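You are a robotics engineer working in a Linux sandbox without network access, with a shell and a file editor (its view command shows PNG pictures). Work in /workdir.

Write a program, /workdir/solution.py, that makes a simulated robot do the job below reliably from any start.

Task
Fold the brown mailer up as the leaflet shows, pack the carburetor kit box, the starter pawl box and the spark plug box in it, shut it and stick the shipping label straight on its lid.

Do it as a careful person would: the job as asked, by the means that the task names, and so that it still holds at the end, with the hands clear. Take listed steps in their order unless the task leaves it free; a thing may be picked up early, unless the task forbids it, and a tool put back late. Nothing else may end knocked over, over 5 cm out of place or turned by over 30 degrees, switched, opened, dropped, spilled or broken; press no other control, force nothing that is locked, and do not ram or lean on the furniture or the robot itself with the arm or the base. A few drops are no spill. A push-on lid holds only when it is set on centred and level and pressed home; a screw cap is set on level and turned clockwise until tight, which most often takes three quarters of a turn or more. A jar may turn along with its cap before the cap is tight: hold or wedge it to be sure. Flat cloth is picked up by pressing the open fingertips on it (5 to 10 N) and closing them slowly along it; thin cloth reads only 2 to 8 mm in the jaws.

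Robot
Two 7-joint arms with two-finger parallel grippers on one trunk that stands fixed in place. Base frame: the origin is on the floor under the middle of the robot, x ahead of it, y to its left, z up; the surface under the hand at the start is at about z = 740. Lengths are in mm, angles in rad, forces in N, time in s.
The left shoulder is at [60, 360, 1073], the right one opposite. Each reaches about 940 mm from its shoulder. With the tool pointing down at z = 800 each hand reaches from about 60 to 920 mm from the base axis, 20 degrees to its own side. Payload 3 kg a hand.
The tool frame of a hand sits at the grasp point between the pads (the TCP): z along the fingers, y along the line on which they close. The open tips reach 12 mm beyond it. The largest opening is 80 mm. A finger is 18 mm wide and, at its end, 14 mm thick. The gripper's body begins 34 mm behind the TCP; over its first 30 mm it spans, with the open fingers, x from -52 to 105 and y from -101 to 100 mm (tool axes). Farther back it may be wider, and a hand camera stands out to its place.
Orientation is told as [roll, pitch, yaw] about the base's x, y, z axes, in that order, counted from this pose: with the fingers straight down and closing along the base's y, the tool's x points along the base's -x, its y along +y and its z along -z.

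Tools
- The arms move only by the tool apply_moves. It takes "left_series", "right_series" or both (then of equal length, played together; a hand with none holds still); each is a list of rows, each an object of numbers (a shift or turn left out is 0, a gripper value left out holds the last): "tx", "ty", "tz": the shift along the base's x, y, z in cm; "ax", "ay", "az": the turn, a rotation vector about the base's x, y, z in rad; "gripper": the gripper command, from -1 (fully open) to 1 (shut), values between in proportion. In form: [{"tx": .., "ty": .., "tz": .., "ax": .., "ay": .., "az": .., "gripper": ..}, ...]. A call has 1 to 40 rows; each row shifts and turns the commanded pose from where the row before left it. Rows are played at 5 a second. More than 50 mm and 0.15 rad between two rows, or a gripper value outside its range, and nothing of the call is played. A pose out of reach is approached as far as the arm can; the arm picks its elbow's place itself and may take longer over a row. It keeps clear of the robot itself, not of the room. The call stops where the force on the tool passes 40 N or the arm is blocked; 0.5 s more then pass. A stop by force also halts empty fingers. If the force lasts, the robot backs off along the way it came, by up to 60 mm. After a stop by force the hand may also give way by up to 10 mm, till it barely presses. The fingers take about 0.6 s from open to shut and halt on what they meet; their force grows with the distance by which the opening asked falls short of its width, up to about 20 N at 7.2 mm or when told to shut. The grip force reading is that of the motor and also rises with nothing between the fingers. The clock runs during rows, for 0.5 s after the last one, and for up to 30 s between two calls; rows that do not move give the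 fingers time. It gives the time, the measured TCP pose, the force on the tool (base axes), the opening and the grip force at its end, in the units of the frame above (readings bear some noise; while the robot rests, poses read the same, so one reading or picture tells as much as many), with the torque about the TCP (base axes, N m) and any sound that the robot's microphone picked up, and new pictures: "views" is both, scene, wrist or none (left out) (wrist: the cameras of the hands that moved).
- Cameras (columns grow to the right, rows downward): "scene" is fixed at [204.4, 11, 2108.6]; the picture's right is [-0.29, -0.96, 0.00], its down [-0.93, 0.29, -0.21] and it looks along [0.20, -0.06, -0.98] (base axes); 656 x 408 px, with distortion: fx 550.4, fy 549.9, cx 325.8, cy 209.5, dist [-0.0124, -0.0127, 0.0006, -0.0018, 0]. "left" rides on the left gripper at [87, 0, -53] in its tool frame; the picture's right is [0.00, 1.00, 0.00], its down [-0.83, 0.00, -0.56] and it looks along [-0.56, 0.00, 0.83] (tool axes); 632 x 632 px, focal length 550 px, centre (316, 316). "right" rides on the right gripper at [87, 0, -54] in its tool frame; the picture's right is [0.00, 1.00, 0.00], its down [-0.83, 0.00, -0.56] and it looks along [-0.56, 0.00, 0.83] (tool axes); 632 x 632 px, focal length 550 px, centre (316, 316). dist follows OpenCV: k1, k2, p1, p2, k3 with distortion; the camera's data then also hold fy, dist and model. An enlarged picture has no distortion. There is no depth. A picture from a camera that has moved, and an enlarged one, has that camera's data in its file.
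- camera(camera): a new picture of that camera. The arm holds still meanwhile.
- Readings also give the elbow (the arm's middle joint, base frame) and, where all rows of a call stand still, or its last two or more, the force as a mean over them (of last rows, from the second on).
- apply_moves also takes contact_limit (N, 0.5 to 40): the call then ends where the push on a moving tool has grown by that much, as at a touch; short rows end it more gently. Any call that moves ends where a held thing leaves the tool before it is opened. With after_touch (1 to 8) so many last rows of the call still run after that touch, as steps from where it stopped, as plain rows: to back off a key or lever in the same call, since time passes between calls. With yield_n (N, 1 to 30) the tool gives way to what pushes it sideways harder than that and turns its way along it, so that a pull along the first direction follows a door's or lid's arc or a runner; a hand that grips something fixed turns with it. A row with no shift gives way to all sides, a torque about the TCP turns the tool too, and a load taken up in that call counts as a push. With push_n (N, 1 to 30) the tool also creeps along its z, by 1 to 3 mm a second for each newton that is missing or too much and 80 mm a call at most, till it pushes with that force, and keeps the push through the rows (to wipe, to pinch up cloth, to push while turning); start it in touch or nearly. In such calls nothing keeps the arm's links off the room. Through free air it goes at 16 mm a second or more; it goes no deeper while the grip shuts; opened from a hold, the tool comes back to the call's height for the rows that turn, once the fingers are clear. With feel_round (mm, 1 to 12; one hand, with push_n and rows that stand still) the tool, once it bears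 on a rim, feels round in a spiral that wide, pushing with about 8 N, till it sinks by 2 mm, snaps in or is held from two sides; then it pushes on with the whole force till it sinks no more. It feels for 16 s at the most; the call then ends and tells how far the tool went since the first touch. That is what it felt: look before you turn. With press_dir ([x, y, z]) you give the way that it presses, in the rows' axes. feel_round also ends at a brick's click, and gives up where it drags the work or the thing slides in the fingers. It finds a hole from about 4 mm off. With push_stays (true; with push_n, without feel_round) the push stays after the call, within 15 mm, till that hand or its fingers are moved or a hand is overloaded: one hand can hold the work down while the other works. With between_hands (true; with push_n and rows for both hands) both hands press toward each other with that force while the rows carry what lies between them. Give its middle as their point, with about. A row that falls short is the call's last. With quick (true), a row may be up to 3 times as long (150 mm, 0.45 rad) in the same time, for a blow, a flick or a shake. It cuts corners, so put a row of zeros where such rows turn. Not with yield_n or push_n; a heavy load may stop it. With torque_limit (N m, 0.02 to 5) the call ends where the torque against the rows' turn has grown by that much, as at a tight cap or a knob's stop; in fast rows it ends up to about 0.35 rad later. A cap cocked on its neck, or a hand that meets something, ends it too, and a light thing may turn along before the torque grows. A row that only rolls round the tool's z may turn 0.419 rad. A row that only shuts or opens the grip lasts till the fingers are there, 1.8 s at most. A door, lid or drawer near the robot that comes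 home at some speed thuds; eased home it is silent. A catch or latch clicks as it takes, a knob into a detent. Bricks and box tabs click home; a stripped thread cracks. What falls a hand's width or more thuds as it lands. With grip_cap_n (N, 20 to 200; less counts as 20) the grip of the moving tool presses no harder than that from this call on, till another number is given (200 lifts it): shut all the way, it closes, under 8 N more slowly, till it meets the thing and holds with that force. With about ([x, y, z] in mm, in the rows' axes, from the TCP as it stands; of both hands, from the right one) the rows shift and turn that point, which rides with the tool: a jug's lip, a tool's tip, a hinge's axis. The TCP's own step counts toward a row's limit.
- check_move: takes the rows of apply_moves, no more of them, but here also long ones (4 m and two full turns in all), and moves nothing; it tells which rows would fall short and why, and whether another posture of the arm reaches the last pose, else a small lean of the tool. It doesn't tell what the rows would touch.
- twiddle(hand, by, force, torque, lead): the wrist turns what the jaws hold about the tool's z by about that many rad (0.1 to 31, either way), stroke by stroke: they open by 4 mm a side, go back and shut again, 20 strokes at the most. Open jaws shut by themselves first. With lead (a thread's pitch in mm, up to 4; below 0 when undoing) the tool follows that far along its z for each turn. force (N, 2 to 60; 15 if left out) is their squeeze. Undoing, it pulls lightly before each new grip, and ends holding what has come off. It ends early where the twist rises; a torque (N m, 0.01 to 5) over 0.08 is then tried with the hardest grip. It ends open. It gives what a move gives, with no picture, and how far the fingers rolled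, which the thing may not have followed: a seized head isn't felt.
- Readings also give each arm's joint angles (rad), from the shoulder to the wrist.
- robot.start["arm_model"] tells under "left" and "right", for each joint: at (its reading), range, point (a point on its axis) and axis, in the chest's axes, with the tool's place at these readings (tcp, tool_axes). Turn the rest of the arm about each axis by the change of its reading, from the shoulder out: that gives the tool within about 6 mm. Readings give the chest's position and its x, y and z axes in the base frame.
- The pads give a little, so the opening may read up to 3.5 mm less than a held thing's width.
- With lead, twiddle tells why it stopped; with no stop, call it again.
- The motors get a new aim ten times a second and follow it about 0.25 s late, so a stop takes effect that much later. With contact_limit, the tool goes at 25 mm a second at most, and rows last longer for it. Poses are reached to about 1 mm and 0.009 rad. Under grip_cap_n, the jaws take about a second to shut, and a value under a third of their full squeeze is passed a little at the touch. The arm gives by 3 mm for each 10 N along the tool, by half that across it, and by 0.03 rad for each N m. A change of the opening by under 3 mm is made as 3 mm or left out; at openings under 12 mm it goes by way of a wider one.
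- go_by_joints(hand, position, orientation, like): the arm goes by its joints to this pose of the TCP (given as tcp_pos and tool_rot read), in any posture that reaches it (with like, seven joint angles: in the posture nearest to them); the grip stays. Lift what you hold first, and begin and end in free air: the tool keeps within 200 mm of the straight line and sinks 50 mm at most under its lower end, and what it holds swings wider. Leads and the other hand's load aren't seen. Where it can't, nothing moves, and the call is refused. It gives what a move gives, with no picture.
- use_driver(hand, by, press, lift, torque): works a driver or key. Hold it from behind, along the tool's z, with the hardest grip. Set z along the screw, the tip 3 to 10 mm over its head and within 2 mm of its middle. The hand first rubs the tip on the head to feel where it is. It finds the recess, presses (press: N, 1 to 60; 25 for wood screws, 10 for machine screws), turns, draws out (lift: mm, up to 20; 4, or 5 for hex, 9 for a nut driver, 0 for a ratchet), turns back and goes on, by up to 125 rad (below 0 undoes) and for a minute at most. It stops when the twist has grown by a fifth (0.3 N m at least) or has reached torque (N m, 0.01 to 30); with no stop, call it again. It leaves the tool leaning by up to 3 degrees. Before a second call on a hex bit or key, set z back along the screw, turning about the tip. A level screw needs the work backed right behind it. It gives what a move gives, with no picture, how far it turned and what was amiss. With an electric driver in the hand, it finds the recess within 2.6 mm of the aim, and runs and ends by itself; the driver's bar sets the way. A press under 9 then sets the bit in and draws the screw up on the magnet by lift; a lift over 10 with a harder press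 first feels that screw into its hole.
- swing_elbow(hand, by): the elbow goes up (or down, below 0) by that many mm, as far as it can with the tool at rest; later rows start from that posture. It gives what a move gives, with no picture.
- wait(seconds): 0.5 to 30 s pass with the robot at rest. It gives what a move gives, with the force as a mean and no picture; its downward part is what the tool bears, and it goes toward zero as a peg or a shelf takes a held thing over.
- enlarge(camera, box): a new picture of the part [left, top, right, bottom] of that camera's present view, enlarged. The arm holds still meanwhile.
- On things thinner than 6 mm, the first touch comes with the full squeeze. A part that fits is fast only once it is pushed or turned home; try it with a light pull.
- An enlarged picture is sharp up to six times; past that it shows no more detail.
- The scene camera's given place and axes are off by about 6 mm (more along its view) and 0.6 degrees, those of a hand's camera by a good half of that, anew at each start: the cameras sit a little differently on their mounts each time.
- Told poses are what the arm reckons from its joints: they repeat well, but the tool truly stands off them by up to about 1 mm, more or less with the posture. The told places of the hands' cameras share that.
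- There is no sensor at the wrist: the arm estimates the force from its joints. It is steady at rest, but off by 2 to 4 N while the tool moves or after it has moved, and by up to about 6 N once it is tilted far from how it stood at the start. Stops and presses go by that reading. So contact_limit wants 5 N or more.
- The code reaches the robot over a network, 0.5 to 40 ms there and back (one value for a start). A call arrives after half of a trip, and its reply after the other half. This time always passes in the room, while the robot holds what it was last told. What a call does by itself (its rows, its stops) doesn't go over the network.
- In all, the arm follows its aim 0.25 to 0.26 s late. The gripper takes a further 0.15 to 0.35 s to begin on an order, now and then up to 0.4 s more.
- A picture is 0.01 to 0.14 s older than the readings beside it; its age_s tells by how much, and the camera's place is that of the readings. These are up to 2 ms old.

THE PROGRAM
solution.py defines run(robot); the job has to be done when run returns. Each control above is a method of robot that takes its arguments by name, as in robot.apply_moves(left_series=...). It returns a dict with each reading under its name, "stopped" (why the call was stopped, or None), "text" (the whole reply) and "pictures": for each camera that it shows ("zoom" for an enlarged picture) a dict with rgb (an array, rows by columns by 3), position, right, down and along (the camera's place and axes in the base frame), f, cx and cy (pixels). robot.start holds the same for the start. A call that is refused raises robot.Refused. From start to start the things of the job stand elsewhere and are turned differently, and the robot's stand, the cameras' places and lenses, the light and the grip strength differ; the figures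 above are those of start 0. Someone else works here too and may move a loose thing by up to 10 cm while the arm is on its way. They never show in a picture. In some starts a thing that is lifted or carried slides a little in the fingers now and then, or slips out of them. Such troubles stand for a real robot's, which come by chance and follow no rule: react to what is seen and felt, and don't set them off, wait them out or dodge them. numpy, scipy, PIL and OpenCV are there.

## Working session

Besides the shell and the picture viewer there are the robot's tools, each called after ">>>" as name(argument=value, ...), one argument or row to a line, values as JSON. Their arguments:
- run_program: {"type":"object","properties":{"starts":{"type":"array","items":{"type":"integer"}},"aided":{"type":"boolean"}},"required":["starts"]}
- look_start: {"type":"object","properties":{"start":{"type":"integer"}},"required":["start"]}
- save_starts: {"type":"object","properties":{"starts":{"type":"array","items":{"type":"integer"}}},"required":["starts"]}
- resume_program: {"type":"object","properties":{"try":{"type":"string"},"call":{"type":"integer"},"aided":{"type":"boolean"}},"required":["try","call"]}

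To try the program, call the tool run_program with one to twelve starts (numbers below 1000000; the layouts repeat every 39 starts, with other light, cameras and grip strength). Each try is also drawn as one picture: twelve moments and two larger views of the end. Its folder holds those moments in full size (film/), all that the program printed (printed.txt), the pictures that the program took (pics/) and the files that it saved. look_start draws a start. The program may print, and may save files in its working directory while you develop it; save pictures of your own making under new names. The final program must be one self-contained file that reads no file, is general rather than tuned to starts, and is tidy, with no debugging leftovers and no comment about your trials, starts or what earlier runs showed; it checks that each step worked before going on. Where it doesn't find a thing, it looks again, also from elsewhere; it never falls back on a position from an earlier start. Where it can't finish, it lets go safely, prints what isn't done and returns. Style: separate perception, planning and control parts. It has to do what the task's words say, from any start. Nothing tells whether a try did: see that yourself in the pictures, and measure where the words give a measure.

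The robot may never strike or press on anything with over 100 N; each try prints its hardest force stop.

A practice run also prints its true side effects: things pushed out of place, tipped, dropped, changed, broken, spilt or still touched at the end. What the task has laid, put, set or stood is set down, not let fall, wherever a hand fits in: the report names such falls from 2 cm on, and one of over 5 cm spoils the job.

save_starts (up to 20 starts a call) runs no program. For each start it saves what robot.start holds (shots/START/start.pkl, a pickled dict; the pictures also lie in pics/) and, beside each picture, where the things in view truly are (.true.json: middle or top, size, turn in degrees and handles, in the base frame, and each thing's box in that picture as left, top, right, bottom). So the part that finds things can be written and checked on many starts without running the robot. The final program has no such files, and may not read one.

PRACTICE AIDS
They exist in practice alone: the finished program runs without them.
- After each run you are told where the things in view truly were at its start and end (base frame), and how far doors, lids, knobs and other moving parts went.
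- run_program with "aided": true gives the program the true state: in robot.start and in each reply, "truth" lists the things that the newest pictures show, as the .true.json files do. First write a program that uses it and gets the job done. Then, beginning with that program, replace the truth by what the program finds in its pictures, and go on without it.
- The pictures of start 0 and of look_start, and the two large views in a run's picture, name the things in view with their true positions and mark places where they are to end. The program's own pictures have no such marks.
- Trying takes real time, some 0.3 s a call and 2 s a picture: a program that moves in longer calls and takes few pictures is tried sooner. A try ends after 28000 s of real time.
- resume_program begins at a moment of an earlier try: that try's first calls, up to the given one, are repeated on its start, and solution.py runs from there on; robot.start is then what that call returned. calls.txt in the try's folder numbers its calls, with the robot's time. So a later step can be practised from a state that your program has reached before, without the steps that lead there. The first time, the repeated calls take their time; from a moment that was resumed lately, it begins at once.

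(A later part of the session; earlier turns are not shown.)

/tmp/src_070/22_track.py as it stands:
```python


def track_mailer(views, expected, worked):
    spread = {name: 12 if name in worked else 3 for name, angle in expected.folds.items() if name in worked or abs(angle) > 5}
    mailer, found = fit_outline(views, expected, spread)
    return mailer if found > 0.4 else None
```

```bash
cd /workdir; cat src/40_control.py src/28_eyes.py src/25_things.py src/90_dev.py
```

```text
# ======================================================================================
# Control
# ======================================================================================

DOWNWARD = {"press_dir": [0, 0, -1]}


class Blocked(Failed):
    """A hand has run into something."""


class Arms:
    """Moves the hands through poses and keeps the newest readings."""

    def __init__(self, robot):
        self.robot = robot
        self.readings = dict(robot.start)
        chest = vec(*robot.start["chest position"])
        self.kinematics = {hand: Kinematics(robot.start["arm_model"][hand], hand, chest) for hand in HANDS}
        self.aim = {hand: self.pose(hand) for hand in HANDS}
        self.trail = []                  # the rows played since a hand was last in free air

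    def call(self, control, **arguments):
        reply = getattr(self.robot, control)(**arguments)
        self.readings.update(reply)
        return reply

    def pose(self, hand):
        axes = Rotation.from_euler("xyz", self.readings[f"{hand}_tool_rot"]).as_matrix() @ FINGERS_DOWN
        return Pose.from_axes(hand, self.readings[f"{hand}_tcp_pos"], axes, self.width(hand))

    def width(self, hand):
        return self.readings[f"{hand}_grip_width"]

    def force(self, hand):
        return vec(*self.readings[f"{hand}_wrist_force"])

    def joints(self, hand):
        return vec(*self.readings[f"{hand}_joint angles"])

    def wait(self, seconds):
        self.call("wait", seconds=seconds)

    def resume_from_measured(self, hand):
        self.aim[hand] = self.pose(hand).grip(self.aim[hand].width)

    def _rows(self, paths, step, turn):
        """The poses of each hand, row by row, beginning with the present ones."""
        rows = {hand: [self.aim[hand]] for hand in paths}
        for index in range(max(map(len, paths.values()))):
            legs = {hand: (rows[hand][-1], path[min(index, len(path) - 1)]) for hand, path in paths.items()}
            count = max(1, *(int(np.ceil(share - 1e-6)) for start, end in legs.values() for share in (
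                np.linalg.norm(end.p - start.p) / step,
                np.linalg.norm([end.yaw - start.yaw, *(end.lean - start.lean)]) / turn)))
            for hand, (start, end) in legs.items():
                rows[hand] += [start.toward(end, (row + 1) / count) for row in range(count)]
        return rows

    @staticmethod
    def _series(poses):
        return [dict(zip(("tx", "ty", "tz", "ax", "ay", "az", "gripper"), map(float, (
            *(end.p - start.p) / 10, *Rotation.from_matrix(end.axes @ start.axes.T).as_rotvec(),
            np.clip(1 - end.width / 40, -1, 1))))) for start, end in zip(poses, poses[1:])]

    def move(self, paths, step=40, turn=8, carrying=False, **options):
        """Play a list of poses for each given hand; returns whether `contact_limit` ended it early."""
        rows = self._rows(paths, step, turn)
        while min(map(len, rows.values())) > 1:
            played = {hand: poses[:41] for hand, poses in rows.items()}
            reply = self.call("apply_moves", **{f"{hand}_series": self._series(poses)
                                                for hand, poses in played.items()}, **options)
            stop, short = reply["stopped"] or "", "out of reach" in reply["text"]
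            row = re.search(r"row (\d+)", stop)
            done = int(row[1]) if row else 40
            self.trail = [] if "push_n" in options else [
                *self.trail, {hand: poses[:done] for hand, poses in played.items()}]
            for hand, poses in played.items():
                self.aim[hand] = poses[min(done, len(poses) - 1)]
                if stop or short or "push_n" in options:
                    self.resume_from_measured(hand)
            if "left the tool" in stop:
                if carrying:
                    raise Failed("the fingers have lost their hold")
                rows = self._rows({hand: poses[done:] for hand, poses in rows.items()}, step, turn)
            elif stop and "contact_limit" in options:
                return True
            elif stop or short and any(np.linalg.norm(self.aim[hand].p - played[hand][-1].p) > 12 for hand in rows):
                raise Blocked(stop or "a pose is out of reach")
            else:
                rows = {hand: poses[40:] for hand, poses in rows.items()}
        return False

    def forget_trail(self):
        self.trail = []

    def retrace(self):
        """Go back the way the hands came."""
        for rows in self.trail[::-1]:
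            self.move({hand: poses[::-1] for hand, poses in rows.items()})

    def go(self, hand, *poses, **options):
        return self.move({hand: poses}, **options)

    def grip(self, hand, width, rows=4, **options):
        return self.go(hand, *[self.aim[hand].grip(width)] * rows, **options)

    def lift(self, hand, height):
        self.go(hand, self.aim[hand] + 12 * Z, self.aim[hand] + height * Z, step=30)
        self.resume_from_measured(hand)
        self.forget_trail()

    def bear(self, hand, force, *poses, **options):
        """Press straight down along the poses, or where the hand is."""
        self.go(hand, *poses or [self.aim[hand]] * 8, push_n=force, **DOWNWARD, **options)

    def hold_down(self, hand, force, rows=12):
        """Press straight down from close above, and keep pressing while the other hand works."""
        self.bear(hand, force, *[self.aim[hand]] * rows, push_stays=True)
        self.bear(hand, force, *[self.aim[hand] + self.force(hand) * vec(0.35, 0.35, 0)] * 4, push_stays=True)
        if self.force(hand)[2] < force / 2:
            raise Failed(f"the {hand} hand finds nothing to press on")

    def _by_joints(self, hand, pose, joints):
        angles = Rotation.from_matrix(pose.axes @ FINGERS_DOWN).as_euler("xyz")
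        try:
            reply = self.call("go_by_joints", hand=hand, position=pose.p.tolist(),
                              orientation=angles.tolist(), like=joints.tolist())
        except self.robot.Refused:
            return False
        self.aim[hand], self.trail = pose.grip(self.aim[hand].width), []
        if reply["stopped"]:
            self.resume_from_measured(hand)
            raise Failed(reply["stopped"])
        return True

    def unfold(self, hand, pose, swivel=45):
        """Go from any posture to a pose high in free air, with the elbow out."""
        joints = self.kinematics[hand].posture(pose, swivel)
        for share in (0.5, 1.0):
            if self._by_joints(hand, pose, joints):
                break
            self.go(hand, self.aim[hand].toward(pose, share))
        else:
            self._by_joints(hand, pose, joints)

    def travel(self, hand, *path, swivel=45, ready_for=None):
        """Go through free air along the poses, into a posture that suits the last one or `ready_for`."""
        if abs(path[-1].width - self.aim[hand].width) > 0.5:
            self.grip(hand, path[-1].width, 1)
        poses = [self.aim[hand]]
        for end in path:
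            start = poses[-1]
            count = int(max(6, np.linalg.norm(end.p - start.p) / 15, abs(end.yaw - start.yaw) / 6))
            poses += [start.toward(end, (index + 1) / count) for index in range(count)]
        arm = self.kinematics[hand]
        goal = arm.reach(arm.posture(ready_for or path[-1], swivel), path[-1])
        stops = arm.route(self.joints(hand), goal, poses)
        if stops is None:
            high = path[-1] + 90 * Z
            self.go(hand, *path[:-1], high, step=25, turn=6)
            stops = [(high, arm.reach(goal, high)), (path[-1], goal)]
        for pose, joints in stops:
            if not self._by_joints(hand, pose, joints):
                self.go(hand, pose.grip(self.aim[hand].width))


class Eyes:
    """Takes pictures, and knows each camera's colour cast and mounting error."""

    def __init__(self, arms):
        self.arms = arms
        self.errors = {camera: np.zeros(6) for camera in CAMERA_SPREAD}
        self.tones = {}
        self.overview = None

    def _view(self, camera, picture):
        mount = np.eye(3) if camera == "scene" else self.arms.pose(camera).axes
        view = View(camera, picture, mount, robot_spheres(self.arms))
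        if camera not in self.tones:
            self.tones[camera] = table_tone(view).astype(np.float32)
        view.tone -= self.tones[camera]
        view.correct(self.errors[camera])
        return view

    def take(self, camera):
        view = self._view(camera, self.arms.call("camera", camera=camera)["pictures"][camera])
        if camera == "scene":
            self.overview = view
        return view

    def close_up(self, points, margin=50):
        """The part of the scene camera's view around some points, enlarged."""
        pixels = self.overview.project(np.concatenate([points + margin * way for way in (X, -X, Y, -Y)]))
        size = np.array(self.overview.clear.shape[::-1])
        low = np.clip(pixels.min(0), 0, size - 40)
        box = [int(edge) for edge in (*low, *np.clip(pixels.max(0), low + 40, size))]
        return self._view("scene", self.arms.call("enlarge", camera="scene", box=box)["pictures"]["zoom"])

    def around(self, mailer):
        return [self.close_up(mailer.corners), self.take("left"), self.take("right")]

    def calibrate(self, views, blank):
        """Fit the cameras' errors to views of the flat blank; returns the blank, or None."""
        errors = dict(self.errors)
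        fit = fit_outline(views, blank, {}, errors, (25, 12, 6, 3, 3))
        if fit.share < 0.6:
            return None
        self.errors = errors
        return fit.mailer


def box_pixels(view, name):
    """Where the picture has the colour of the named box."""
    red, green, blue = np.moveaxis(view.tone, -1, 0)
    match = {"carburetor kit box": (red - green < -0.2) & (green - blue < -0.28) & (blue > -1.5),
             "starter pawl box": (red - green > 0.4) & (red - 2 * green + blue > 0.3) & (red > -1.5),
             "spark plug box": (green - blue > 0.55) & (2 * green - red - blue > 0.42) & (red > -1.2)}[name]
    return cv2.morphologyEx(match.astype(np.uint8), cv2.MORPH_CLOSE, np.ones((3, 3)))


def fit_box(view, contour, name, floor):
    """The box whose outline best fits a contour, on whichever face it lies, and the misfit in mm."""
    compass = np.array([(cos(angle), sin(angle)) for angle in range(0, 360, 12)]).T
    extents = (contour @ compass).max(0) + 0.5
    (x, y), sides, yaw = cv2.minAreaRect(view.ground(contour, floor + 12)[:, :2].astype(np.float32))
    scale = view.focal[0] / view.depth(vec(x, y, floor))
    length, width, height = BOX_SIZES[name]
    fits = []
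    for size, unlikely in (((length, width, height), 0), ((length, height, width), 0.7),
                           ((width, height, length), 0.7)):
        fit = least_squares(
            lambda place: ((view.project(Box(*place, size, floor).corners) @ compass).max(0) - extents) / scale,
            (x, y, yaw + 90 * (sides[1] > sides[0])), loss="soft_l1", max_nfev=12)
        fits.append((Box(*fit.x, size, floor), abs(fit.fun).mean() + unlikely))
    return min(fits, key=lambda fit: fit[1])


def find_box(views, name, edge, floor=TABLE, tolerance=1.5):
    """The named box from the view that shows it best; None if no view shows it well."""
    sightings = []
    for view in views:
        for contour in cv2.findContours(box_pixels(view, name), cv2.RETR_EXTERNAL, cv2.CHAIN_APPROX_SIMPLE)[0]:
            contour = cv2.convexHull(contour)[:, 0].astype(float)
            on_table = view.ground(contour, floor + 12)[:, :2].astype(np.float32)
            x, y = on_table.mean(0)
            if 700 < cv2.contourArea(on_table) < 9000 and edge < x < edge + 620 and abs(y) < 600:
                box, misfit = fit_box(view, contour, name, floor)
                pixel = view.depth(box.corners[0]) / view.focal[0]
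                hidden = view.sample(view.clear, view.project(box.corners)[None]).min() < 0.9
                if misfit < tolerance + pixel and not (hidden and box.size != BOX_SIZES[name]):
                    sightings.append((misfit + pixel / 2 + 2 * hidden, box))
    return min(sightings, key=lambda sighting: sighting[0])[1] if sightings else None


def box_in_mailer(views, name, mailer):
    """Whether a view shows the box's colour within the mailer's walls."""
    for view in views:
        rows, columns = np.nonzero(box_pixels(view, name) * view.clear)
        u, v, _ = mailer.frame.local(view.ground(np.c_[columns, rows], TABLE + 20)).T
        pixel = view.depth(mailer.frame.origin) / view.focal[0]
        if np.sum((abs(u) < 90) & (abs(v) < 58)) * pixel ** 2 > 400:
            return True
    return False


def label_rim(inset):
    """A template that is 1 just inside the label's edge and -1 just outside."""
    return [(LABEL + np.sign(LABEL) * grow, weight) for grow, weight in ((inset, -1), (0, 1), (-inset, 0))]


def refine_label(views, images, guess, reach, turn):
    """The label near a guess, in images where it is lighter than what is around it; or None."""
    frame, score = guess, 0
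    for cell, span, yaws in ((2.0, reach, np.arange(-turn, turn + 1, 3)), (0.7, 4, np.arange(-2.5, 2.6, 0.5))):
        xs, ys = (np.arange(middle - span - 72, middle + span + 72, cell) for middle in frame.origin[:2])
        evidence = merged_map(views, images, xs, ys, guess.origin[2])
        x, y, yaw, score = best_match(evidence, label_rim(2 * cell + 1.5), xs, ys, frame.yaw + yaws)
        frame = Frame((x, y), yaw, height=guess.origin[2])
    return frame if score > 0.2 else None


def lightness(view):
    return np.clip(view.tone[..., 1] / 0.4, -1.5, 1.5)


def find_label(views):
    """The label on its dark feeder; its frame's v points from the free end to the feeder."""
    xs, ys = np.arange(280, 1000, 4.0), np.arange(-680, 100, 4.0)
    images = [lightness(view) for view in views]
    evidence = merged_map(views, images, xs, ys, FEEDER_TOP)
    x, y, yaw, score = best_match(evidence, [(FEEDER, -1), (LABEL, 1)], xs, ys, range(-180, 180, 8))
    if score < 0.55:
        return None
    return refine_label(views, images, Frame((x, y), yaw, height=FEEDER_TOP), 15, 15)


# ---- development shim
import pickle, base64, zlib, traceback, sys, time
np.set_printoptions(precision=1, suppress=True, linewidth=220)
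def short(n): return n.replace('left ','L').replace('right ','R').replace(' wall','').replace('wall ','').replace('front ear','fe').replace('back ear','be').replace('lid wing','wg').replace(' flap','')
class Tap:
    def __init__(s, robot, n=0, T=None):
        s.r = robot; s.n = n; s.Refused = robot.Refused; s.start = dict(robot.start); s.T = T or {}; s.trace = []; s.log = open('log.txt', 'w'); s.note('start', robot.start)
    def say(s, *a): print(f'#{s.n} {s.clock:.0f}s', *a, file=s.log, flush=True)
    def note(s, name, r, kw={}):
        s.clock = r.get('clock', getattr(s, '__dict__').get('clock', 0)); f = sys._getframe(2); L = []
        while f:
            if isinstance(f.f_locals.get('self'), Workplace): L.append(f'{f.f_code.co_name}:{f.f_lineno}')
            f = f.f_back
        now = {t['name'].replace('brown mailer ', ''): {**t, 'n': s.n} for t in r.get('truth') or []}; s.T.update(now)
        notes = [l[:120] for l in r.get('text', '').split('\n') if l.startswith('heard') or 'out of reach' in l] + ([f"STOP {r['stopped'][:150]}"] if r.get('stopped') else [])
        s.trace.append(dict(n=s.n, call=name, at=L, truth=now, notes=notes, hands=[h for h in HANDS if h + '_series' in kw or kw.get('hand') == h], **{k: v for k, v in r.items() if k.startswith(('left', 'right', 'clock'))}))
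        if notes: s.say(L[:1], *notes)
        return r
    def __getattr__(s, name):
        def f(**kw):
            s.n += 1
            try: return s.note(name, getattr(s.r, name)(**kw), kw)
            except s.Refused as e: s.say('REFUSED', name, kw.get('hand'), np.array(kw.get('position', 0)), str(e)[:160]); raise
        return f
def true_mailer(T, old=None):
    m = T['brown mailer']; folds = dict(old.folds) if old else dict.fromkeys(CREASES, 0.)
    folds.update({k: T[k]['now'] for k in CREASES if k in T})
    M = Mailer(*m['centre'][:2], m['yaw'], folds); new = [k for k in CREASES if k in T and T[k].get('n') == m.get('n')]
    def res(v):
        pl = Mailer(*v, folds).placements(); r = [v[0] - M.x, v[1] - M.y, v[2] - M.yaw]
        for k in new:
            R, t = pl[k]; a = np.array(T[k]['axis']); d = R[:, :2] @ PANELS[k].pivot + t - T[k]['pivot']; w = R[:, :2] @ PANELS[k].axis
            if PANELS[k].parent == 'base' or max(abs(f) for f in folds.values()) < 2:
                r += list(np.cross(a, w)[2:] * 100)
                mid = np.array(PANELS[k].pivot, float)
                if k.startswith(('left','right')): mid[1] = {'ont ear': -94, 'ack ear': 94, 'id wing': 184}.get(k[-7:], 0)
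                r += [np.cross(R[:, :2] @ mid + t - T[k]['pivot'], w)[2]]
        return r
    return Mailer(*least_squares(res, M[:3]).x, folds)

def describe(m): return f'{m.x:.1f} {m.y:.1f} {m.yaw:.1f} ' + ' '.join(f'{short(k)}={v:.0f}' for k, v in m.folds.items() if abs(v) > 1.5)
class DevEyes(Eyes):
    def _view(s, camera, picture):
        v = super()._view(camera, picture)
        v.raw = (camera, {**picture, 'rgb': cv2.imencode('.jpg', picture['rgb'][..., ::-1], [1, 97, cv2.IMWRITE_JPEG_SAMPLING_FACTOR, cv2.IMWRITE_JPEG_SAMPLING_FACTOR_444])[1]}, v.mount, robot_spheres(s.arms))
        s.shots.append((s.arms.robot.n, v.raw)); return v
real_track = track_mailer
def run(robot):
    global track_mailer
    now = robot.start if 'left_tcp_pos' in robot.start else robot.wait(seconds=0.5)
    state = min(STATES, key=lambda st: np.linalg.norm(vec(*st['tcp']) - now['left_tcp_pos']) + np.linalg.norm(vec(*st['tcp2']) - now['right_tcp_pos']) + abs(st['clock'] - now['clock']) / 10 * (st['clock'] > 0)) if now['clock'] > 1 else None
    tap = Tap(robot, *((state['n'] + (now is not robot.start), state['T']) if state else ()))
    if state: tap.start.update({**now, **state['start']})
    job = Job(tap); job.eyes = eyes = DevEyes(job.arms); eyes.shots = []; looks = []; states = []
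    if state:
        job.mailer = Mailer(*state['mailer']); job.edge = state['edge']; job.label = Frame(*state['label'], height=FEEDER_TOP); job.places = state['places'] and WorkPlaces(*state['places'])
        job.boxes = {k: Box(*b) for k, b in state['boxes'].items()}; eyes.errors, eyes.tones = state['errors'], state['tones']
        job.arms.aim = {h: Pose(*p) for h, p in state['aim'].items()}; eyes.take('scene')
    def track(views, expected, worked, *more):
        T = {k: t for k, t in tap.T.items() if t['n'] >= tap.n - len(views) + 1}
        true = true_mailer({'brown mailer': tap.T['brown mailer'], **T}, expected) if T else None
        seen = None if TRUTH == 2 else real_track(views, expected, worked, *more)
        looks.append(dict(n=tap.n, step=step, by=sys._getframe(1).f_code.co_name, views=[v.raw for v in views], expected=tuple(expected), worked=worked, true=true and tuple(true), listed=list(T), errors=dict(eyes.errors), tones=dict(eyes.tones)))
        if sys._getframe(1).f_code.co_name != 'confirm' or TRUTH < 2: tap.say('true' if true else 'seen', describe(true or seen) if true or seen else None, *(['| miss', vec(*seen[:3]) - true[:3], {short(k): round(seen.folds[k] - true.folds[k]) for k in CREASES if k in T and abs(seen.folds[k] - true.folds[k]) > 3}] if seen and true else ['| LOST'] if TRUTH < 2 and not seen else []))
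        return true if TRUTH and true else seen
    track_mailer = track
    def wrapped(i, name, f):
        def g():
            nonlocal step
            step = i; tap.say(f'--- {i} {name}'); m = job
            if i: states.append(dict(step=i, n=tap.n, clock=tap.clock, tcp=m.arms.readings['left_tcp_pos'], tcp2=m.arms.readings['right_tcp_pos'], T=dict(tap.T), start={k: tap.start[k] for k in ('arm_model', 'chest position')}, mailer=tuple(m.mailer), edge=m.edge, label=(m.label.origin, m.label.yaw), places=m.places and tuple(m.places), boxes={k: tuple(b) for k, b in m.boxes.items()}, errors=eyes.errors, tones=eyes.tones, aim={h: tuple(p) for h, p in m.arms.aim.items()}))
            try: f()
            except Failed as e: tap.say('FAILED', e); raise
        return g
    step = 0; steps = [st._replace(action=wrapped(i, st.name, st.action)) for i, st in enumerate(job.steps())][state['step'] if state else 0:UNTIL]
    try: print('undone', [st.name for st in carry_out(job, steps)][:1], f'{tap.clock:.0f}s')
    except Exception: print(traceback.format_exc()[-600:])
    pickle.dump(dict(trace=tap.trace, looks=looks, shots=eyes.shots, errors=eyes.errors, tones=eyes.tones, edge=job.edge), open('dump.pkl', 'wb')); pickle.dump(states, open('states.pkl', 'wb'))
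```

```bash
cd /workdir; cat src/20_perception.py src/22_track.py
```

```text
# ======================================================================================
# Perception
# ======================================================================================

CARD_WARMTH = 0.44                       # log(red / blue) of the card, over that of the grey table


def robot_spheres(arms):
    """Spheres (x, y, z, radius) that cover both arms."""
    spheres = []
    for hand in HANDS:
        pose = arms.pose(hand)
        tool = [(0, side * (pose.width / 2 + out), z, radius) for side in (-1, 1)
                for out, z, radius in ((7, 6, 14), (7, -8, 15), (12, -24, 19))]
        tool += [(0, y, z, 29) for y in range(-88, 89, 22) for z in (-52, -85)]
        tool += [(x, 0, -70, 28) for x in (-36, 45, 90)] + [(0, 0, z, 54) for z in range(-135, -270, -40)]
        spheres += [(*pose.p + pose.axes @ sphere[:3], sphere[3]) for sphere in tool]
        joints = arms.kinematics[hand].forward(arms.joints(hand))[2]
        links = [joints[0] - 330 * Z, joints[0], joints[3], joints[4], pose.drawn_back(215).p]
        for start, end in zip(links, links[1:]):
            spheres += [(*point, 95) for point in np.linspace(start, end, 7)]
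    return np.array(spheres)


class View:
    """A picture with its camera. `mount` holds the axes in which the camera's error is constant."""

    def __init__(self, camera, picture, mount, spheres):
        self.camera, self.mount = camera, mount
        self.told = (np.array(picture["position"]),
                     np.array([picture["right"], picture["down"], picture["along"]]))
        self.position, self.axes = self.told
        self.focal = vec(picture["f"], picture.get("fy", picture["f"]))
        self.centre = vec(picture["cx"], picture["cy"]) - 0.5
        self.distortion = picture.get("dist")
        self.tone = np.log(cv2.GaussianBlur(picture["rgb"].astype(np.float32), (0, 0), 0.7) + 4)
        self.clear = np.ones(self.tone.shape[:2], np.float32)
        depths = self.depth(spheres[:, :3])
        for pixel, depth, radius in zip(self.project(spheres[:, :3]), depths, spheres[:, 3]):
            if depth > 1.2 * radius and abs(pixel).max() < 4000:
                size = radius * self.focal[0] / np.sqrt(depth ** 2 - radius ** 2)
                cv2.circle(self.clear, tuple(map(int, pixel)), int(size), 0, -1)

    def correct(self, error):
        """Shift the camera by error[:3] and turn it by error[3:]."""
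        turn = Rotation.from_rotvec(self.mount @ np.radians(error[3:])).as_matrix()
        self.position, self.axes = self.told[0] + self.mount @ error[:3], self.told[1] @ turn.T

    def depth(self, points):
        return (points - self.position) @ self.axes[2]

    def project(self, points):
        local = (points - self.position) @ self.axes.T
        plane = local[..., :2] / np.maximum(local[..., 2:], 1)
        if self.distortion is not None:
            k1, k2, p1, p2, k3 = self.distortion
            square = np.minimum((plane ** 2).sum(-1, keepdims=True), 2)
            plane = (plane * (1 + square * (k1 + square * (k2 + square * k3)))
                     + 2 * plane * (plane @ (p2, p1))[..., None] + square * (p2, p1))
        return self.centre + self.focal * plane

    def ground(self, pixels, height):
        """Where the rays through the pixels meet a level plane."""
        rays = np.insert((pixels - self.centre) / self.focal, 2, 1, -1) @ self.axes
        return self.position + rays * (height - self.position[2]) / np.minimum(rays[..., 2:], -1e-3)

    @staticmethod
    def sample(image, pixels):
        return cv2.remap(image, pixels.astype(np.float32), None, cv2.INTER_LINEAR)

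    def from_above(self, image, xs, ys, height=TABLE):
        """The image as a map of a level plane; rows go along x and columns along y."""
        return self.sample(image, self.project(np.stack(np.broadcast_arrays(xs[:, None], ys, height), -1)))

    def card(self):
        """1 where the picture has the card's colour; 0 for grey things and for stronger colours."""
        warmth = (self.tone[..., 0] - self.tone[..., 2]) / CARD_WARMTH
        return np.clip(np.minimum(warmth, 2 * (2.4 - warmth)), 0, 1)


def table_tone(view):
    """The log colour of the table in this view: the least warm of the large bright areas."""
    xs, ys = np.arange(330, 800, 5.0), np.arange(-540, 540, 5.0)
    tones = view.from_above(view.tone, xs, ys)[view.from_above(view.clear, xs, ys) > 0.9]
    tones = tones[tones[:, 1] > 4.4]
    if len(tones) < 100:
        return vec(5.15, 5.1, 5.03)
    warmth = tones[:, 0] - tones[:, 2]
    return np.median(tones[abs(warmth - np.percentile(warmth, 10)) < 0.15], 0)


def best_match(evidence, template, xs, ys, yaws):
    """The (x, y, yaw, score) at which weighted polygons lie best on a map of evidence."""
    cell = xs[1] - xs[0]
    half = int(max(np.linalg.norm(outline, axis=1).max() for outline, _ in template) / cell) + 1
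    padded = cv2.copyMakeBorder(evidence, half, half, half, half, cv2.BORDER_CONSTANT, value=0)
    matches = []
    for yaw in yaws:
        kernel = np.zeros((2 * half + 1, 2 * half + 1), np.float32)
        for outline, weight in template:
            corners = Frame((0, 0), yaw).outline(outline)[:, ::-1] / cell + half
            cv2.fillConvexPoly(kernel, np.round(corners * 16).astype(np.int32), weight, shift=4)
        _, score, _, (column, row) = cv2.minMaxLoc(cv2.matchTemplate(padded, kernel, cv2.TM_CCORR))
        matches.append((xs[row], ys[column], yaw, score / abs(kernel).sum()))
    return max(matches, key=lambda match: match[3])


def merged_map(views, images, xs, ys, height=TABLE):
    """The mean from above of one image per view, over the views in which each spot is in sight."""
    total = sum(view.from_above(image * view.clear, xs, ys, height) for view, image in zip(views, images))
    return total / np.maximum(sum(view.from_above(view.clear, xs, ys, height) for view in views), 1)


def find_blank(views):
    """The flat blank, wherever it lies, to within a few mm; None if it is not in sight."""
    xs, ys = np.arange(100, 1000, 5.0), np.arange(-560, 560, 5.0)
    evidence = merged_map(views, [2 * view.card - 1 for view in views], xs, ys)
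    centre = vec(0, 60)
    template = [((panel.outline - centre) * 1.1, -0.5) for panel in PANELS.values()]
    template += [(panel.outline - centre, 1) for panel in PANELS.values()]
    yaw = best_match(evidence, template, xs, ys, range(-180, 180, 8))[2]
    x, y, yaw, score = best_match(evidence, template, xs, ys, range(yaw - 6, yaw + 7, 2))
    return Mailer.flat(*Frame((x, y), yaw).point(*-centre)[:2], yaw) if score > 0.35 else None


def find_table_edge(views):
    """The x of the table's front edge: the farthest straight step that the cameras agree on."""
    xs, ys = np.arange(205, 520, 2.0), np.arange(-560, 560, 4.0)
    lengths = {}
    for view in views:
        usable = view.from_above(view.clear * (view.card < 0.5), xs, ys) > 0.9
        tone = view.from_above(view.tone, xs, ys)
        steps = np.clip(tone[3:] - tone[:-3], -0.08, 0.08) * (usable[3:] & usable[:-3])[..., None]
        strength = np.maximum(np.linalg.norm(cv2.blur(steps, (15, 1)), axis=2) - 0.03, 0).sum(1)
        lengths.setdefault(view.camera, []).append(cv2.dilate(strength[:, None], np.ones((3, 1)))[:, 0])
    support = np.sum([np.sqrt(np.max(found, 0)) for found in lengths.values()], 0)
    last = np.flatnonzero(support > 0.7 * support.max())[-1]
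    first = max(last - 6, 0)
    return float(xs[first + np.argmax(support[first:last + 1])] + 4)


def panel_sides():
    """Every panel as eight half planes: their outward normals and their offsets."""
    corners = np.array([np.resize(panel.outline, (9, 2)) for panel in PANELS.values()])
    normals = np.diff(corners, axis=1)[..., ::-1] * (1, -1)
    normals *= np.sign((normals * (corners[:, :8] - corners.mean(1, keepdims=True))).sum(2, keepdims=True))
    normals /= np.linalg.norm(normals, axis=2, keepdims=True)
    return normals, (normals * corners[:, :8]).sum(2)


SIDE_NORMALS, SIDE_OFFSETS = panel_sides()


def panel_gaps(points):
    """For each panel, how far points in its plane lie outside it; negative inside."""
    return (points[..., :2] @ SIDE_NORMALS.transpose(0, 2, 1) - SIDE_OFFSETS[:, None]).max(2)


def outline_samples():
    """Points along the outline of every panel: the panel's index, the point, and the outward normal."""
    samples = []
    for index, panel in enumerate(PANELS.values()):
        for start, end, normal in zip(panel.outline, np.roll(panel.outline, -1, 0), SIDE_NORMALS[index]):
            count = int(np.linalg.norm(end - start) / 8)
            samples += [(index, (*start + (end - start) * (k + 0.5) / count, 0), (*normal, 0)) for k in range(count)]
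    return [np.array(column) for column in zip(*samples)]


EDGE_PANEL, EDGE_POINT, EDGE_OUTWARD = outline_samples()


class Edges:
    """The outline samples of a mailer in the base frame."""

    def __init__(self, mailer):
        self.turns, self.shifts = map(np.array, zip(*mailer.placements().values()))
        turns = self.turns[EDGE_PANEL]
        self.points = (turns @ EDGE_POINT[..., None])[..., 0] + self.shifts[EDGE_PANEL]
        self.outward, self.normals = (turns @ EDGE_OUTWARD[..., None])[..., 0], turns[..., 2]

    def _in_panels(self, points):
        return (points - self.shifts[:, None]) @ self.turns

    def seen_from(self, eye):
        """Which samples are neither hidden by a panel nor on a crease that is still flat."""
        eye, points, beyond = map(self._in_panels, (eye[None], self.points, self.points + 2.5 * self.outward))
        behind = points[..., 2] * np.sign(eye[..., 2]) < -2
        crossing = eye + (points - eye) * eye[..., 2:] / (eye[..., 2:] - points[..., 2:] + 1e-9)
        flat = (abs(beyond[..., 2]) < 1.1) & (panel_gaps(beyond) < 0)
        return ~np.any(behind & (panel_gaps(crossing) < 2) | flat, 0)


def draw_mailer(view, polygons, shrink):
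    mask = np.zeros(view.clear[::shrink, ::shrink].shape, np.float32)
    for polygon in polygons:
        if view.depth(polygon).min() > 10:
            cv2.fillConvexPoly(mask, np.round(view.project(polygon) * 16 / shrink).astype(np.int32), 1, shift=4)
    return mask


class Matches(NamedTuple):
    """Outline samples, where a view shows their edges, and how clearly."""

    index: np.ndarray
    face: np.ndarray
    pixel: np.ndarray
    across: np.ndarray
    strength: np.ndarray

    def misses(self, view, edges):
        points = edges.points[self.index] + edges.normals[self.index] * self.face[:, None]
        return ((view.project(points) - self.pixel) * self.across).sum(1)


def match_edges(view, mailer, reach):
    """Look for the mailer's edges within `reach` mm of where they are expected."""
    edges = Edges(mailer)
    pixels = view.project(edges.points)
    scale = view.focal[0] / np.maximum(view.depth(edges.points), 1)[:, None]
    along = view.project(edges.points + np.cross(edges.outward, edges.normals)) - pixels
    across = along[:, ::-1] * (1, -1) / (np.linalg.norm(along, axis=1, keepdims=True) + 1e-9) * scale
    sides = view.sample(draw_mailer(view, mailer.polygons().values(), 2),
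                        (pixels[:, None] + across[:, None] * [[-4], [4]]) / 2)
    outward = sides[:, 0] - sides[:, 1]
    outer = abs(outward) > 0.9
    across *= np.where(outward < 0, -1, 1)[:, None]
    face = CARD / 2 * np.sign(np.where(outer, ((view.project(edges.points + edges.normals) - pixels) * across).sum(1),
                                       ((view.position - edges.points) * edges.normals).sum(1)))
    pixels = view.project(edges.points + edges.normals * face[:, None])

    offsets = np.arange(-reach - 2, reach + 2.1, 0.5)
    lines = pixels[:, None] + across[:, None] * offsets[:, None]
    in_sight = (edges.seen_from(view.position) & (view.sample(view.clear, lines).min(1) > 0.9)
                & (scale[:, 0] > 0.6) & (scale[:, 0] < 12) & (np.linalg.norm(along, axis=1) > 0.3 * scale[:, 0]))
    tone, card = (np.mean([view.sample(image, lines + along[:, None] * shift) for shift in (-3, -1, 1, 3)], 0)
                  for image in (view.tone, view.card))
    step = np.linalg.norm(cv2.filter2D(tone, -1, vec(1, 1, 1, 0, -1, -1, -1)[None] / 3), axis=2)
    drop = cv2.filter2D(card, -1, vec(1, 1, 1, 1, 0, -1, -1, -1, -1)[None] / 4)
    strength = np.sqrt(step / 0.22) + 3 * outer[:, None] * drop
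    best = 4 + np.argmax((strength * (1 - 0.4 * (offsets / reach) ** 2))[:, 4:-4], 1)
    before, peak, after = (strength[np.arange(len(best)), best + shift] for shift in (-1, 0, 1))
    offset = offsets[best] + np.clip(0.25 * (after - before) / np.maximum(2 * peak - before - after, 1e-3), -0.5, 0.5)
    index = np.flatnonzero(in_sight)
    return Matches(index, face[index], (pixels + across * offset[:, None])[index], (across / scale ** 2)[index],
                   (np.clip(2 * peak - 1, 0, 1) * np.where(outer, 1, 0.8))[index])


CAMERA_SPREAD = {"scene": vec(6, 6, 9, 0.6, 0.6, 0.6),
                 "left": vec(3.5, 3.5, 3.5, 0.4, 0.4, 0.4),
                 "right": vec(3.5, 3.5, 3.5, 0.4, 0.4, 0.4)}


class Fit(NamedTuple):
    """A fitted mailer, and for each edge point that should be in sight, its panel and whether it was found."""

    mailer: Mailer
    panels: np.ndarray
    found: np.ndarray

    @property
    def share(self):
        return self.found.sum() / max(len(self.found), 30)

    @property
    def support(self):
        return np.sum(self.found - 0.45)

    def explains(self, creases):
        return np.sum(self.found[np.isin(self.panels, [1 + CREASES.index(name) for name in creases])] - 0.85) > -2


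def fit_outline(views, mailer, spread, camera_errors=None, reaches=(9, 5, 3)):
    """Move the mailer, and the creases named in `spread`, till its edges lie on the pictures.

    With `camera_errors` given, the errors of those cameras are fitted too, in place.
    """
    creases, cameras = list(spread), list(camera_errors or ())
    sigma = np.concatenate([(8, 8, 4), list(spread.values()), *(CAMERA_SPREAD[name] for name in cameras)])
    prior = np.concatenate([mailer[:3], [mailer.folds[name] for name in creases], np.zeros(6 * len(cameras))])

    def unpack(values):
        for name, error in zip(cameras, values[3 + len(creases):].reshape(-1, 6)):
            camera_errors[name] = error
        for view in views:
            if view.camera in cameras:
                view.correct(camera_errors[view.camera])
        return Mailer(*values[:3], mailer.folds).folded(dict(zip(creases, values[3:])))

    def misses(values):
        edges = Edges(unpack(values))
        return np.concatenate([found.misses(view, edges) for view, found in zip(views, matches)])

    values = prior.copy()
    for reach in reaches:
        matches = [match_edges(view, unpack(values), reach) for view in views]
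        strength, miss = np.concatenate([found.strength for found in matches]), misses(values)
        jacobian = np.array([(misses(values + step) - miss) / 0.01 for step in np.diag(sigma * 0.01)]).T
        change = np.zeros(len(values))
        for tolerance in reach * vec(1, 0.5, 0.4, 0.4):
            weight = 0.05 * strength / (1 + ((miss + jacobian @ change) / tolerance) ** 2) ** 2
            change = np.linalg.solve((jacobian.T * weight) @ jacobian + np.eye(len(values)),
                                     (prior - values) / sigma - (jacobian.T * weight) @ miss)
        values = values + change * sigma
    return Fit(unpack(values), EDGE_PANEL[np.concatenate([found.index for found in matches])],
               (abs(misses(values)) < 2) & (strength > 0.25))


class Silhouettes:
    """Rates a mailer by the lit card that it covers in some views, less the grey that it covers, in square cm."""

    SHRINK = 4

    def __init__(self, views, middle):
        self.views, self.maps = views, []
        for view in views:
            warmth, brightness = (view.tone[..., 0] - view.tone[..., 2]) / CARD_WARMTH, view.tone[..., 1]
            evidence = ((abs(warmth - 1.03) < 0.3) & (brightness > -0.75)).astype(np.float32) - (abs(warmth) < 0.5)
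            cell = self.SHRINK * max(view.depth(middle), 200) / view.focal[0] / 10
            self.maps.append(cv2.blur(evidence * view.clear, (self.SHRINK,) * 2)[::self.SHRINK, ::self.SHRINK] * cell ** 2)

    def score(self, mailer):
        polygons = mailer.polygons().values()
        return sum(np.vdot(draw_mailer(view, polygons, self.SHRINK), evidence)
                   for view, evidence in zip(self.views, self.maps))

    def best_place(self, mailer):
        """The mailer, moved step by step to where it fits best."""
        best = self.score(mailer)
        for step in (40, 20, 10, 5, 2.5):
            for _ in range(8):
                middle = mailer.corners.mean(0)
                moves = [Mailer(*(middle + shift + rotation(Z, turn) @ (mailer.frame.origin - middle))[:2],
                                mailer.yaw + turn, mailer.folds)
                         for way in (step, -step) for shift, turn in ((way * X, 0), (way * Y, 0), (0, way / 2.5))]
                scores = [self.score(move) for move in moves]
                if max(scores) <= best:
                    break
                best, mailer = max(scores), moves[np.argmax(scores)]
        return mailer

    def other_folds(self, fit, options):
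        """The options that fit best, where the edges or the silhouette speak against the present folds."""
        gains = vec(*(self.score(fit.mailer.folded(folds)) for folds in options)) - self.score(fit.mailer)
        least = 4 if fit.explains(options[0]) else -6
        return [options[index] for index in np.argsort(-gains)[:9] if gains[index] > least]


STRIP = ("outer wall", "wall top", "inner wall")
FOLD_OPTIONS = [[{"back wall": wall, "lid": lid} for wall in range(0, 91, 10) for lid in range(-40, 91, 10)],
                *[[{f"{hand} {part}": angle for part, angle in zip(STRIP, (outer, curl, curl))}
                   for outer in range(0, 91, 10) for curl in range(0, 91, 15)] for hand in HANDS],
                *[[{crease: angle} for angle in range(-30 * crease.endswith("wing"), 106, 15)] for crease in CREASES
                  if crease.endswith(("front wall", "ear", "wing", "flap"))]]


def track_mailer(views, expected, doubtful):
    """The mailer as the views show it, or None; the `doubtful` creases may be far from their expected angles."""
    def fitted(guess, *reaches):
        spread = {crease: 12 if crease in doubtful else 3 for crease, angle in guess.folds.items() if abs(angle) > 5}
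        return fit_outline(views, guess, spread, reaches=(*reaches, 9, 5, 3))

    silhouettes = Silhouettes(views, expected.frame.origin)
    fit = fitted(expected)
    for _ in range(2):
        if fit.share < 0.6:
            guesses = (fit.mailer, silhouettes.best_place(expected._replace(folds=fit.mailer.folds)))
            fit = max(fit, *(fitted(guess, 18) for guess in guesses), key=lambda other: other.support)
        placed = fit.share >= 0.6
        for options in FOLD_OPTIONS:
            if not options[0].keys().isdisjoint(doubtful):
                others = [fitted(fit.mailer.folded(folds)) for folds in silhouettes.other_folds(fit, options)]
                fit = max([fit, *others], key=lambda other: other.support + silhouettes.score(other.mailer) / 4
                          + 6 * (other is fit))
        if placed:
            break
    global LAST;LAST=fit
    return fit.mailer if fit.share > 0.45 else None
```

```bash
cd /workdir; sed -n 290,326p src/50_job.py; ls runs | tail -15; ls runs/071_start20; cat tools/tr.py tools/tb.py tools/dump.py; cat /tmp/lab.py
```

```text
            hand = "left" if self.boxes[name].y > self.mailer.y - 100 else "right"
            lookout = box_lookout(hand, self.boxes[name], self.edge)
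            far = np.linalg.norm(self.arms.aim[hand].p[:2] - lookout.p[:2]) > 110
            (self.go_round if far else self.arms.travel)(hand, lookout)
            views = [self.eyes.take(hand), self.eyes.take("scene")]
            box = self.boxes[name] = self.search(lambda views: find_box(views, name, self.edge), views, hand)
            if np.linalg.norm(box_lookout(hand, box, self.edge).p - self.arms.aim[hand].p) < 25:
                return box, hand
        raise Failed(f"the {name} does not keep still")

    def draw_box(self, hand, name):
        """Draw a box nearer under the fingertips."""
        box = self.boxes[name]
        spot = plan_drawing(hand, box, [thing.outline for thing in (self.mailer, *self.other_boxes(name))], self.edge)
        self.arms.go(hand, *[box_grasp(hand, box._replace(yaw=0), above, -box.size[1]) for above in (60, 32, 22)],
                     step=20)
        self.arms.bear(hand, 6)
        self.arms.bear(hand, 6, self.arms.aim[hand] + vec(spot.x - box.x, spot.y - box.y, 0), step=8)
        self.arms.lift(hand, 110)
        self.boxes[name] = spot

    def pick_box(self, name):
        """Lift a box; returns the hand that holds it."""
        for opening in (16, 16, 10, 16, 10):
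            box, hand = self.find_box_again(name)
            if overreach(hand, box, self.edge) > 0:
                self.draw_box(hand, name)
                continue
            self.arms.go(hand, box_grasp(hand, box, 80, opening), box_grasp(hand, box, 28, opening), step=25)
            if not self.arms.go(hand, box_grasp(hand, box, 0, opening), step=5, contact_limit=8):
                self.arms.grip(hand, box.size[1] - 8)
                if abs(self.arms.width(hand) - box.size[1]) < 5:
                    self.load = hand, name
                    self.arms.go(hand, box_grasp(hand, box, 105, -8), step=22, carrying=True)
                    return hand
                self.arms.grip(hand, box.size[1] + opening)
            self.arms.lift(hand, 100)
070_start34
070_start35
070_start7
071_start14
071_start19
071_start2
071_start20
071_start23
071_start24
071_start25
071_start27
071_start32
071_start34
071_start35
071_start7
calls.txt
dump.pkl
film
film.png
log.txt
pics
printed.txt
solution.py
states.pkl
import sys,pickle,numpy as np
np.set_printoptions(precision=1,suppress=True,linewidth=250)
r,a,b=sys.argv[1],int(sys.argv[2]),int(sys.argv[3]);D=pickle.load(open(f'/workdir/runs/{r}/dump.pkl','rb'))
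def short(n): return n.replace('left ','L').replace('right ','R').replace(' wall','').replace('wall ','').replace('front ear','fe').replace('back ear','be').replace('lid wing','wg').replace(' flap','')
for t in D['trace']:
    if a<=t['n']<=b:
        s=f"#{t['n']} {t.get('clock',0):.0f} {t['call'][:8]} {(t['at'] or [''])[0]}"
        for h in (t['hands'] if len(sys.argv)<5 else ('left','right')):
            if h+'_tcp_pos' in t:s+=f" |{h[0]} {np.array(t[h+'_tcp_pos'])} F{np.array(t[h+'_wrist_force']).round(0)} w{t[h+'_grip_width']}"
        T=t['truth']
        if T:s+=' '+' '.join(f"{short(k)}={v['now']:.0f}" for k,v in T.items() if abs(v.get('now',0))>2)
        print(s,*t['notes'])
"""python3 tools/tb.py run a b name : trace with the truth of a box/label"""
import sys,pickle,numpy as np
np.set_printoptions(precision=0,suppress=True,linewidth=250)
r,a,b=sys.argv[1],int(sys.argv[2]),int(sys.argv[3]);D=pickle.load(open(f'/workdir/runs/{r}/dump.pkl','rb'))
for t in D['trace']:
    if a<=t['n']<=b and (t['hands'] or '-c' in sys.argv):
        s=f"#{t['n']} {t.get('clock',0):.0f} {t['call'][:5]} {(t['at'] or [''])[0]}"
        for h in t['hands']:s+=f" |{h[0]} {np.array(t[h+'_tcp_pos'])} {np.degrees(t[h+'_tool_rot'])} F{np.array(t[h+'_wrist_force']).round(0)} w{t[h+'_grip_width']} g{t[h+'_grasp_force']}"
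        for k,v in t['truth'].items():
            if len(sys.argv)>4 and sys.argv[4] in k:s+=f" <{np.array(v.get('centre',0))} {v.get('yaw',0):.0f}>"
        print(s,*[n[:60] for n in t['notes']])
import sys,pickle,glob,json;sys.path.insert(0,'/workdir');sys.path.insert(0,'/workdir/tools')
exec(''.join(open(f).read() for f in sorted(glob.glob('/workdir/src/[1-5]*.py'))+['/workdir/src/90_dev.py']).replace('def run(','def run_('))
from sheet import sheet
def load(r):return pickle.load(open(f'/workdir/runs/{r}/dump.pkl','rb'))
def mkview(raw,D,errors=None):
    cam,p,mount,sph=raw;rgb=cv2.imdecode(p['rgb'],1)[...,::-1];v=View(cam,{**p,'rgb':rgb},mount,sph);v.tone-=D['tones'][cam];v.rgb=rgb;v.correct((errors or D['errors'])[cam]);return v
def overlay(v,*ms,w=None):
    im=np.ascontiguousarray(v.rgb[...,::-1]*(.6+.4*v.clear[...,None])).astype(np.uint8)
    for m,c in zip(ms,((0,255,0),(0,0,255),(255,0,0))):
        for P in (m.polygons().values() if m else []):
            if v.depth(P).min()>10:cv2.polylines(im,[np.round(v.project(P)*16).astype(np.int32)],True,c,1,cv2.LINE_AA,4)
    return cv2.resize(im,None,fx=w/max(im.shape),fy=w/max(im.shape),interpolation=cv2.INTER_AREA) if w else im
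import sys
ns=[int(x) for x in sys.argv[1].split(',')];sys.argv=['x','0']
exec(open('/workdir/dev/dry2.py').read().split("if __name__")[0])
for n in ns:
    r=Fake(n);j=Dry(r);ck=r.check;r.check=lambda *a:None
    r.step=0;j.survey();j.places=plan_work_places(j.edge,j.feeder,j.mailer.y)
    j.mailer=Mailer.flat(*j.places.packing,-90).folded({k:90 for k in CREASES});j.boxes={}
    j.stand_by(*HANDS);low=[999]
    def c(P,q,m,free):
        if free and 'stick_label' in r.at and 'pick_label' not in r.at and 'right' in m and r.s['right_grip_width']<3:
            p,R=P['right'];low[0]=min(low[0],(p+R[:,2]*100)[2],p[2]-80)
        ck(P,q,m,free)
    r.check=c;r.step=18;r.worst={};j.stick_label()
    print(n,round(low[0]),{k[0][3:]+' '+k[1]:round(v) for k,v in r.worst.items()})
```

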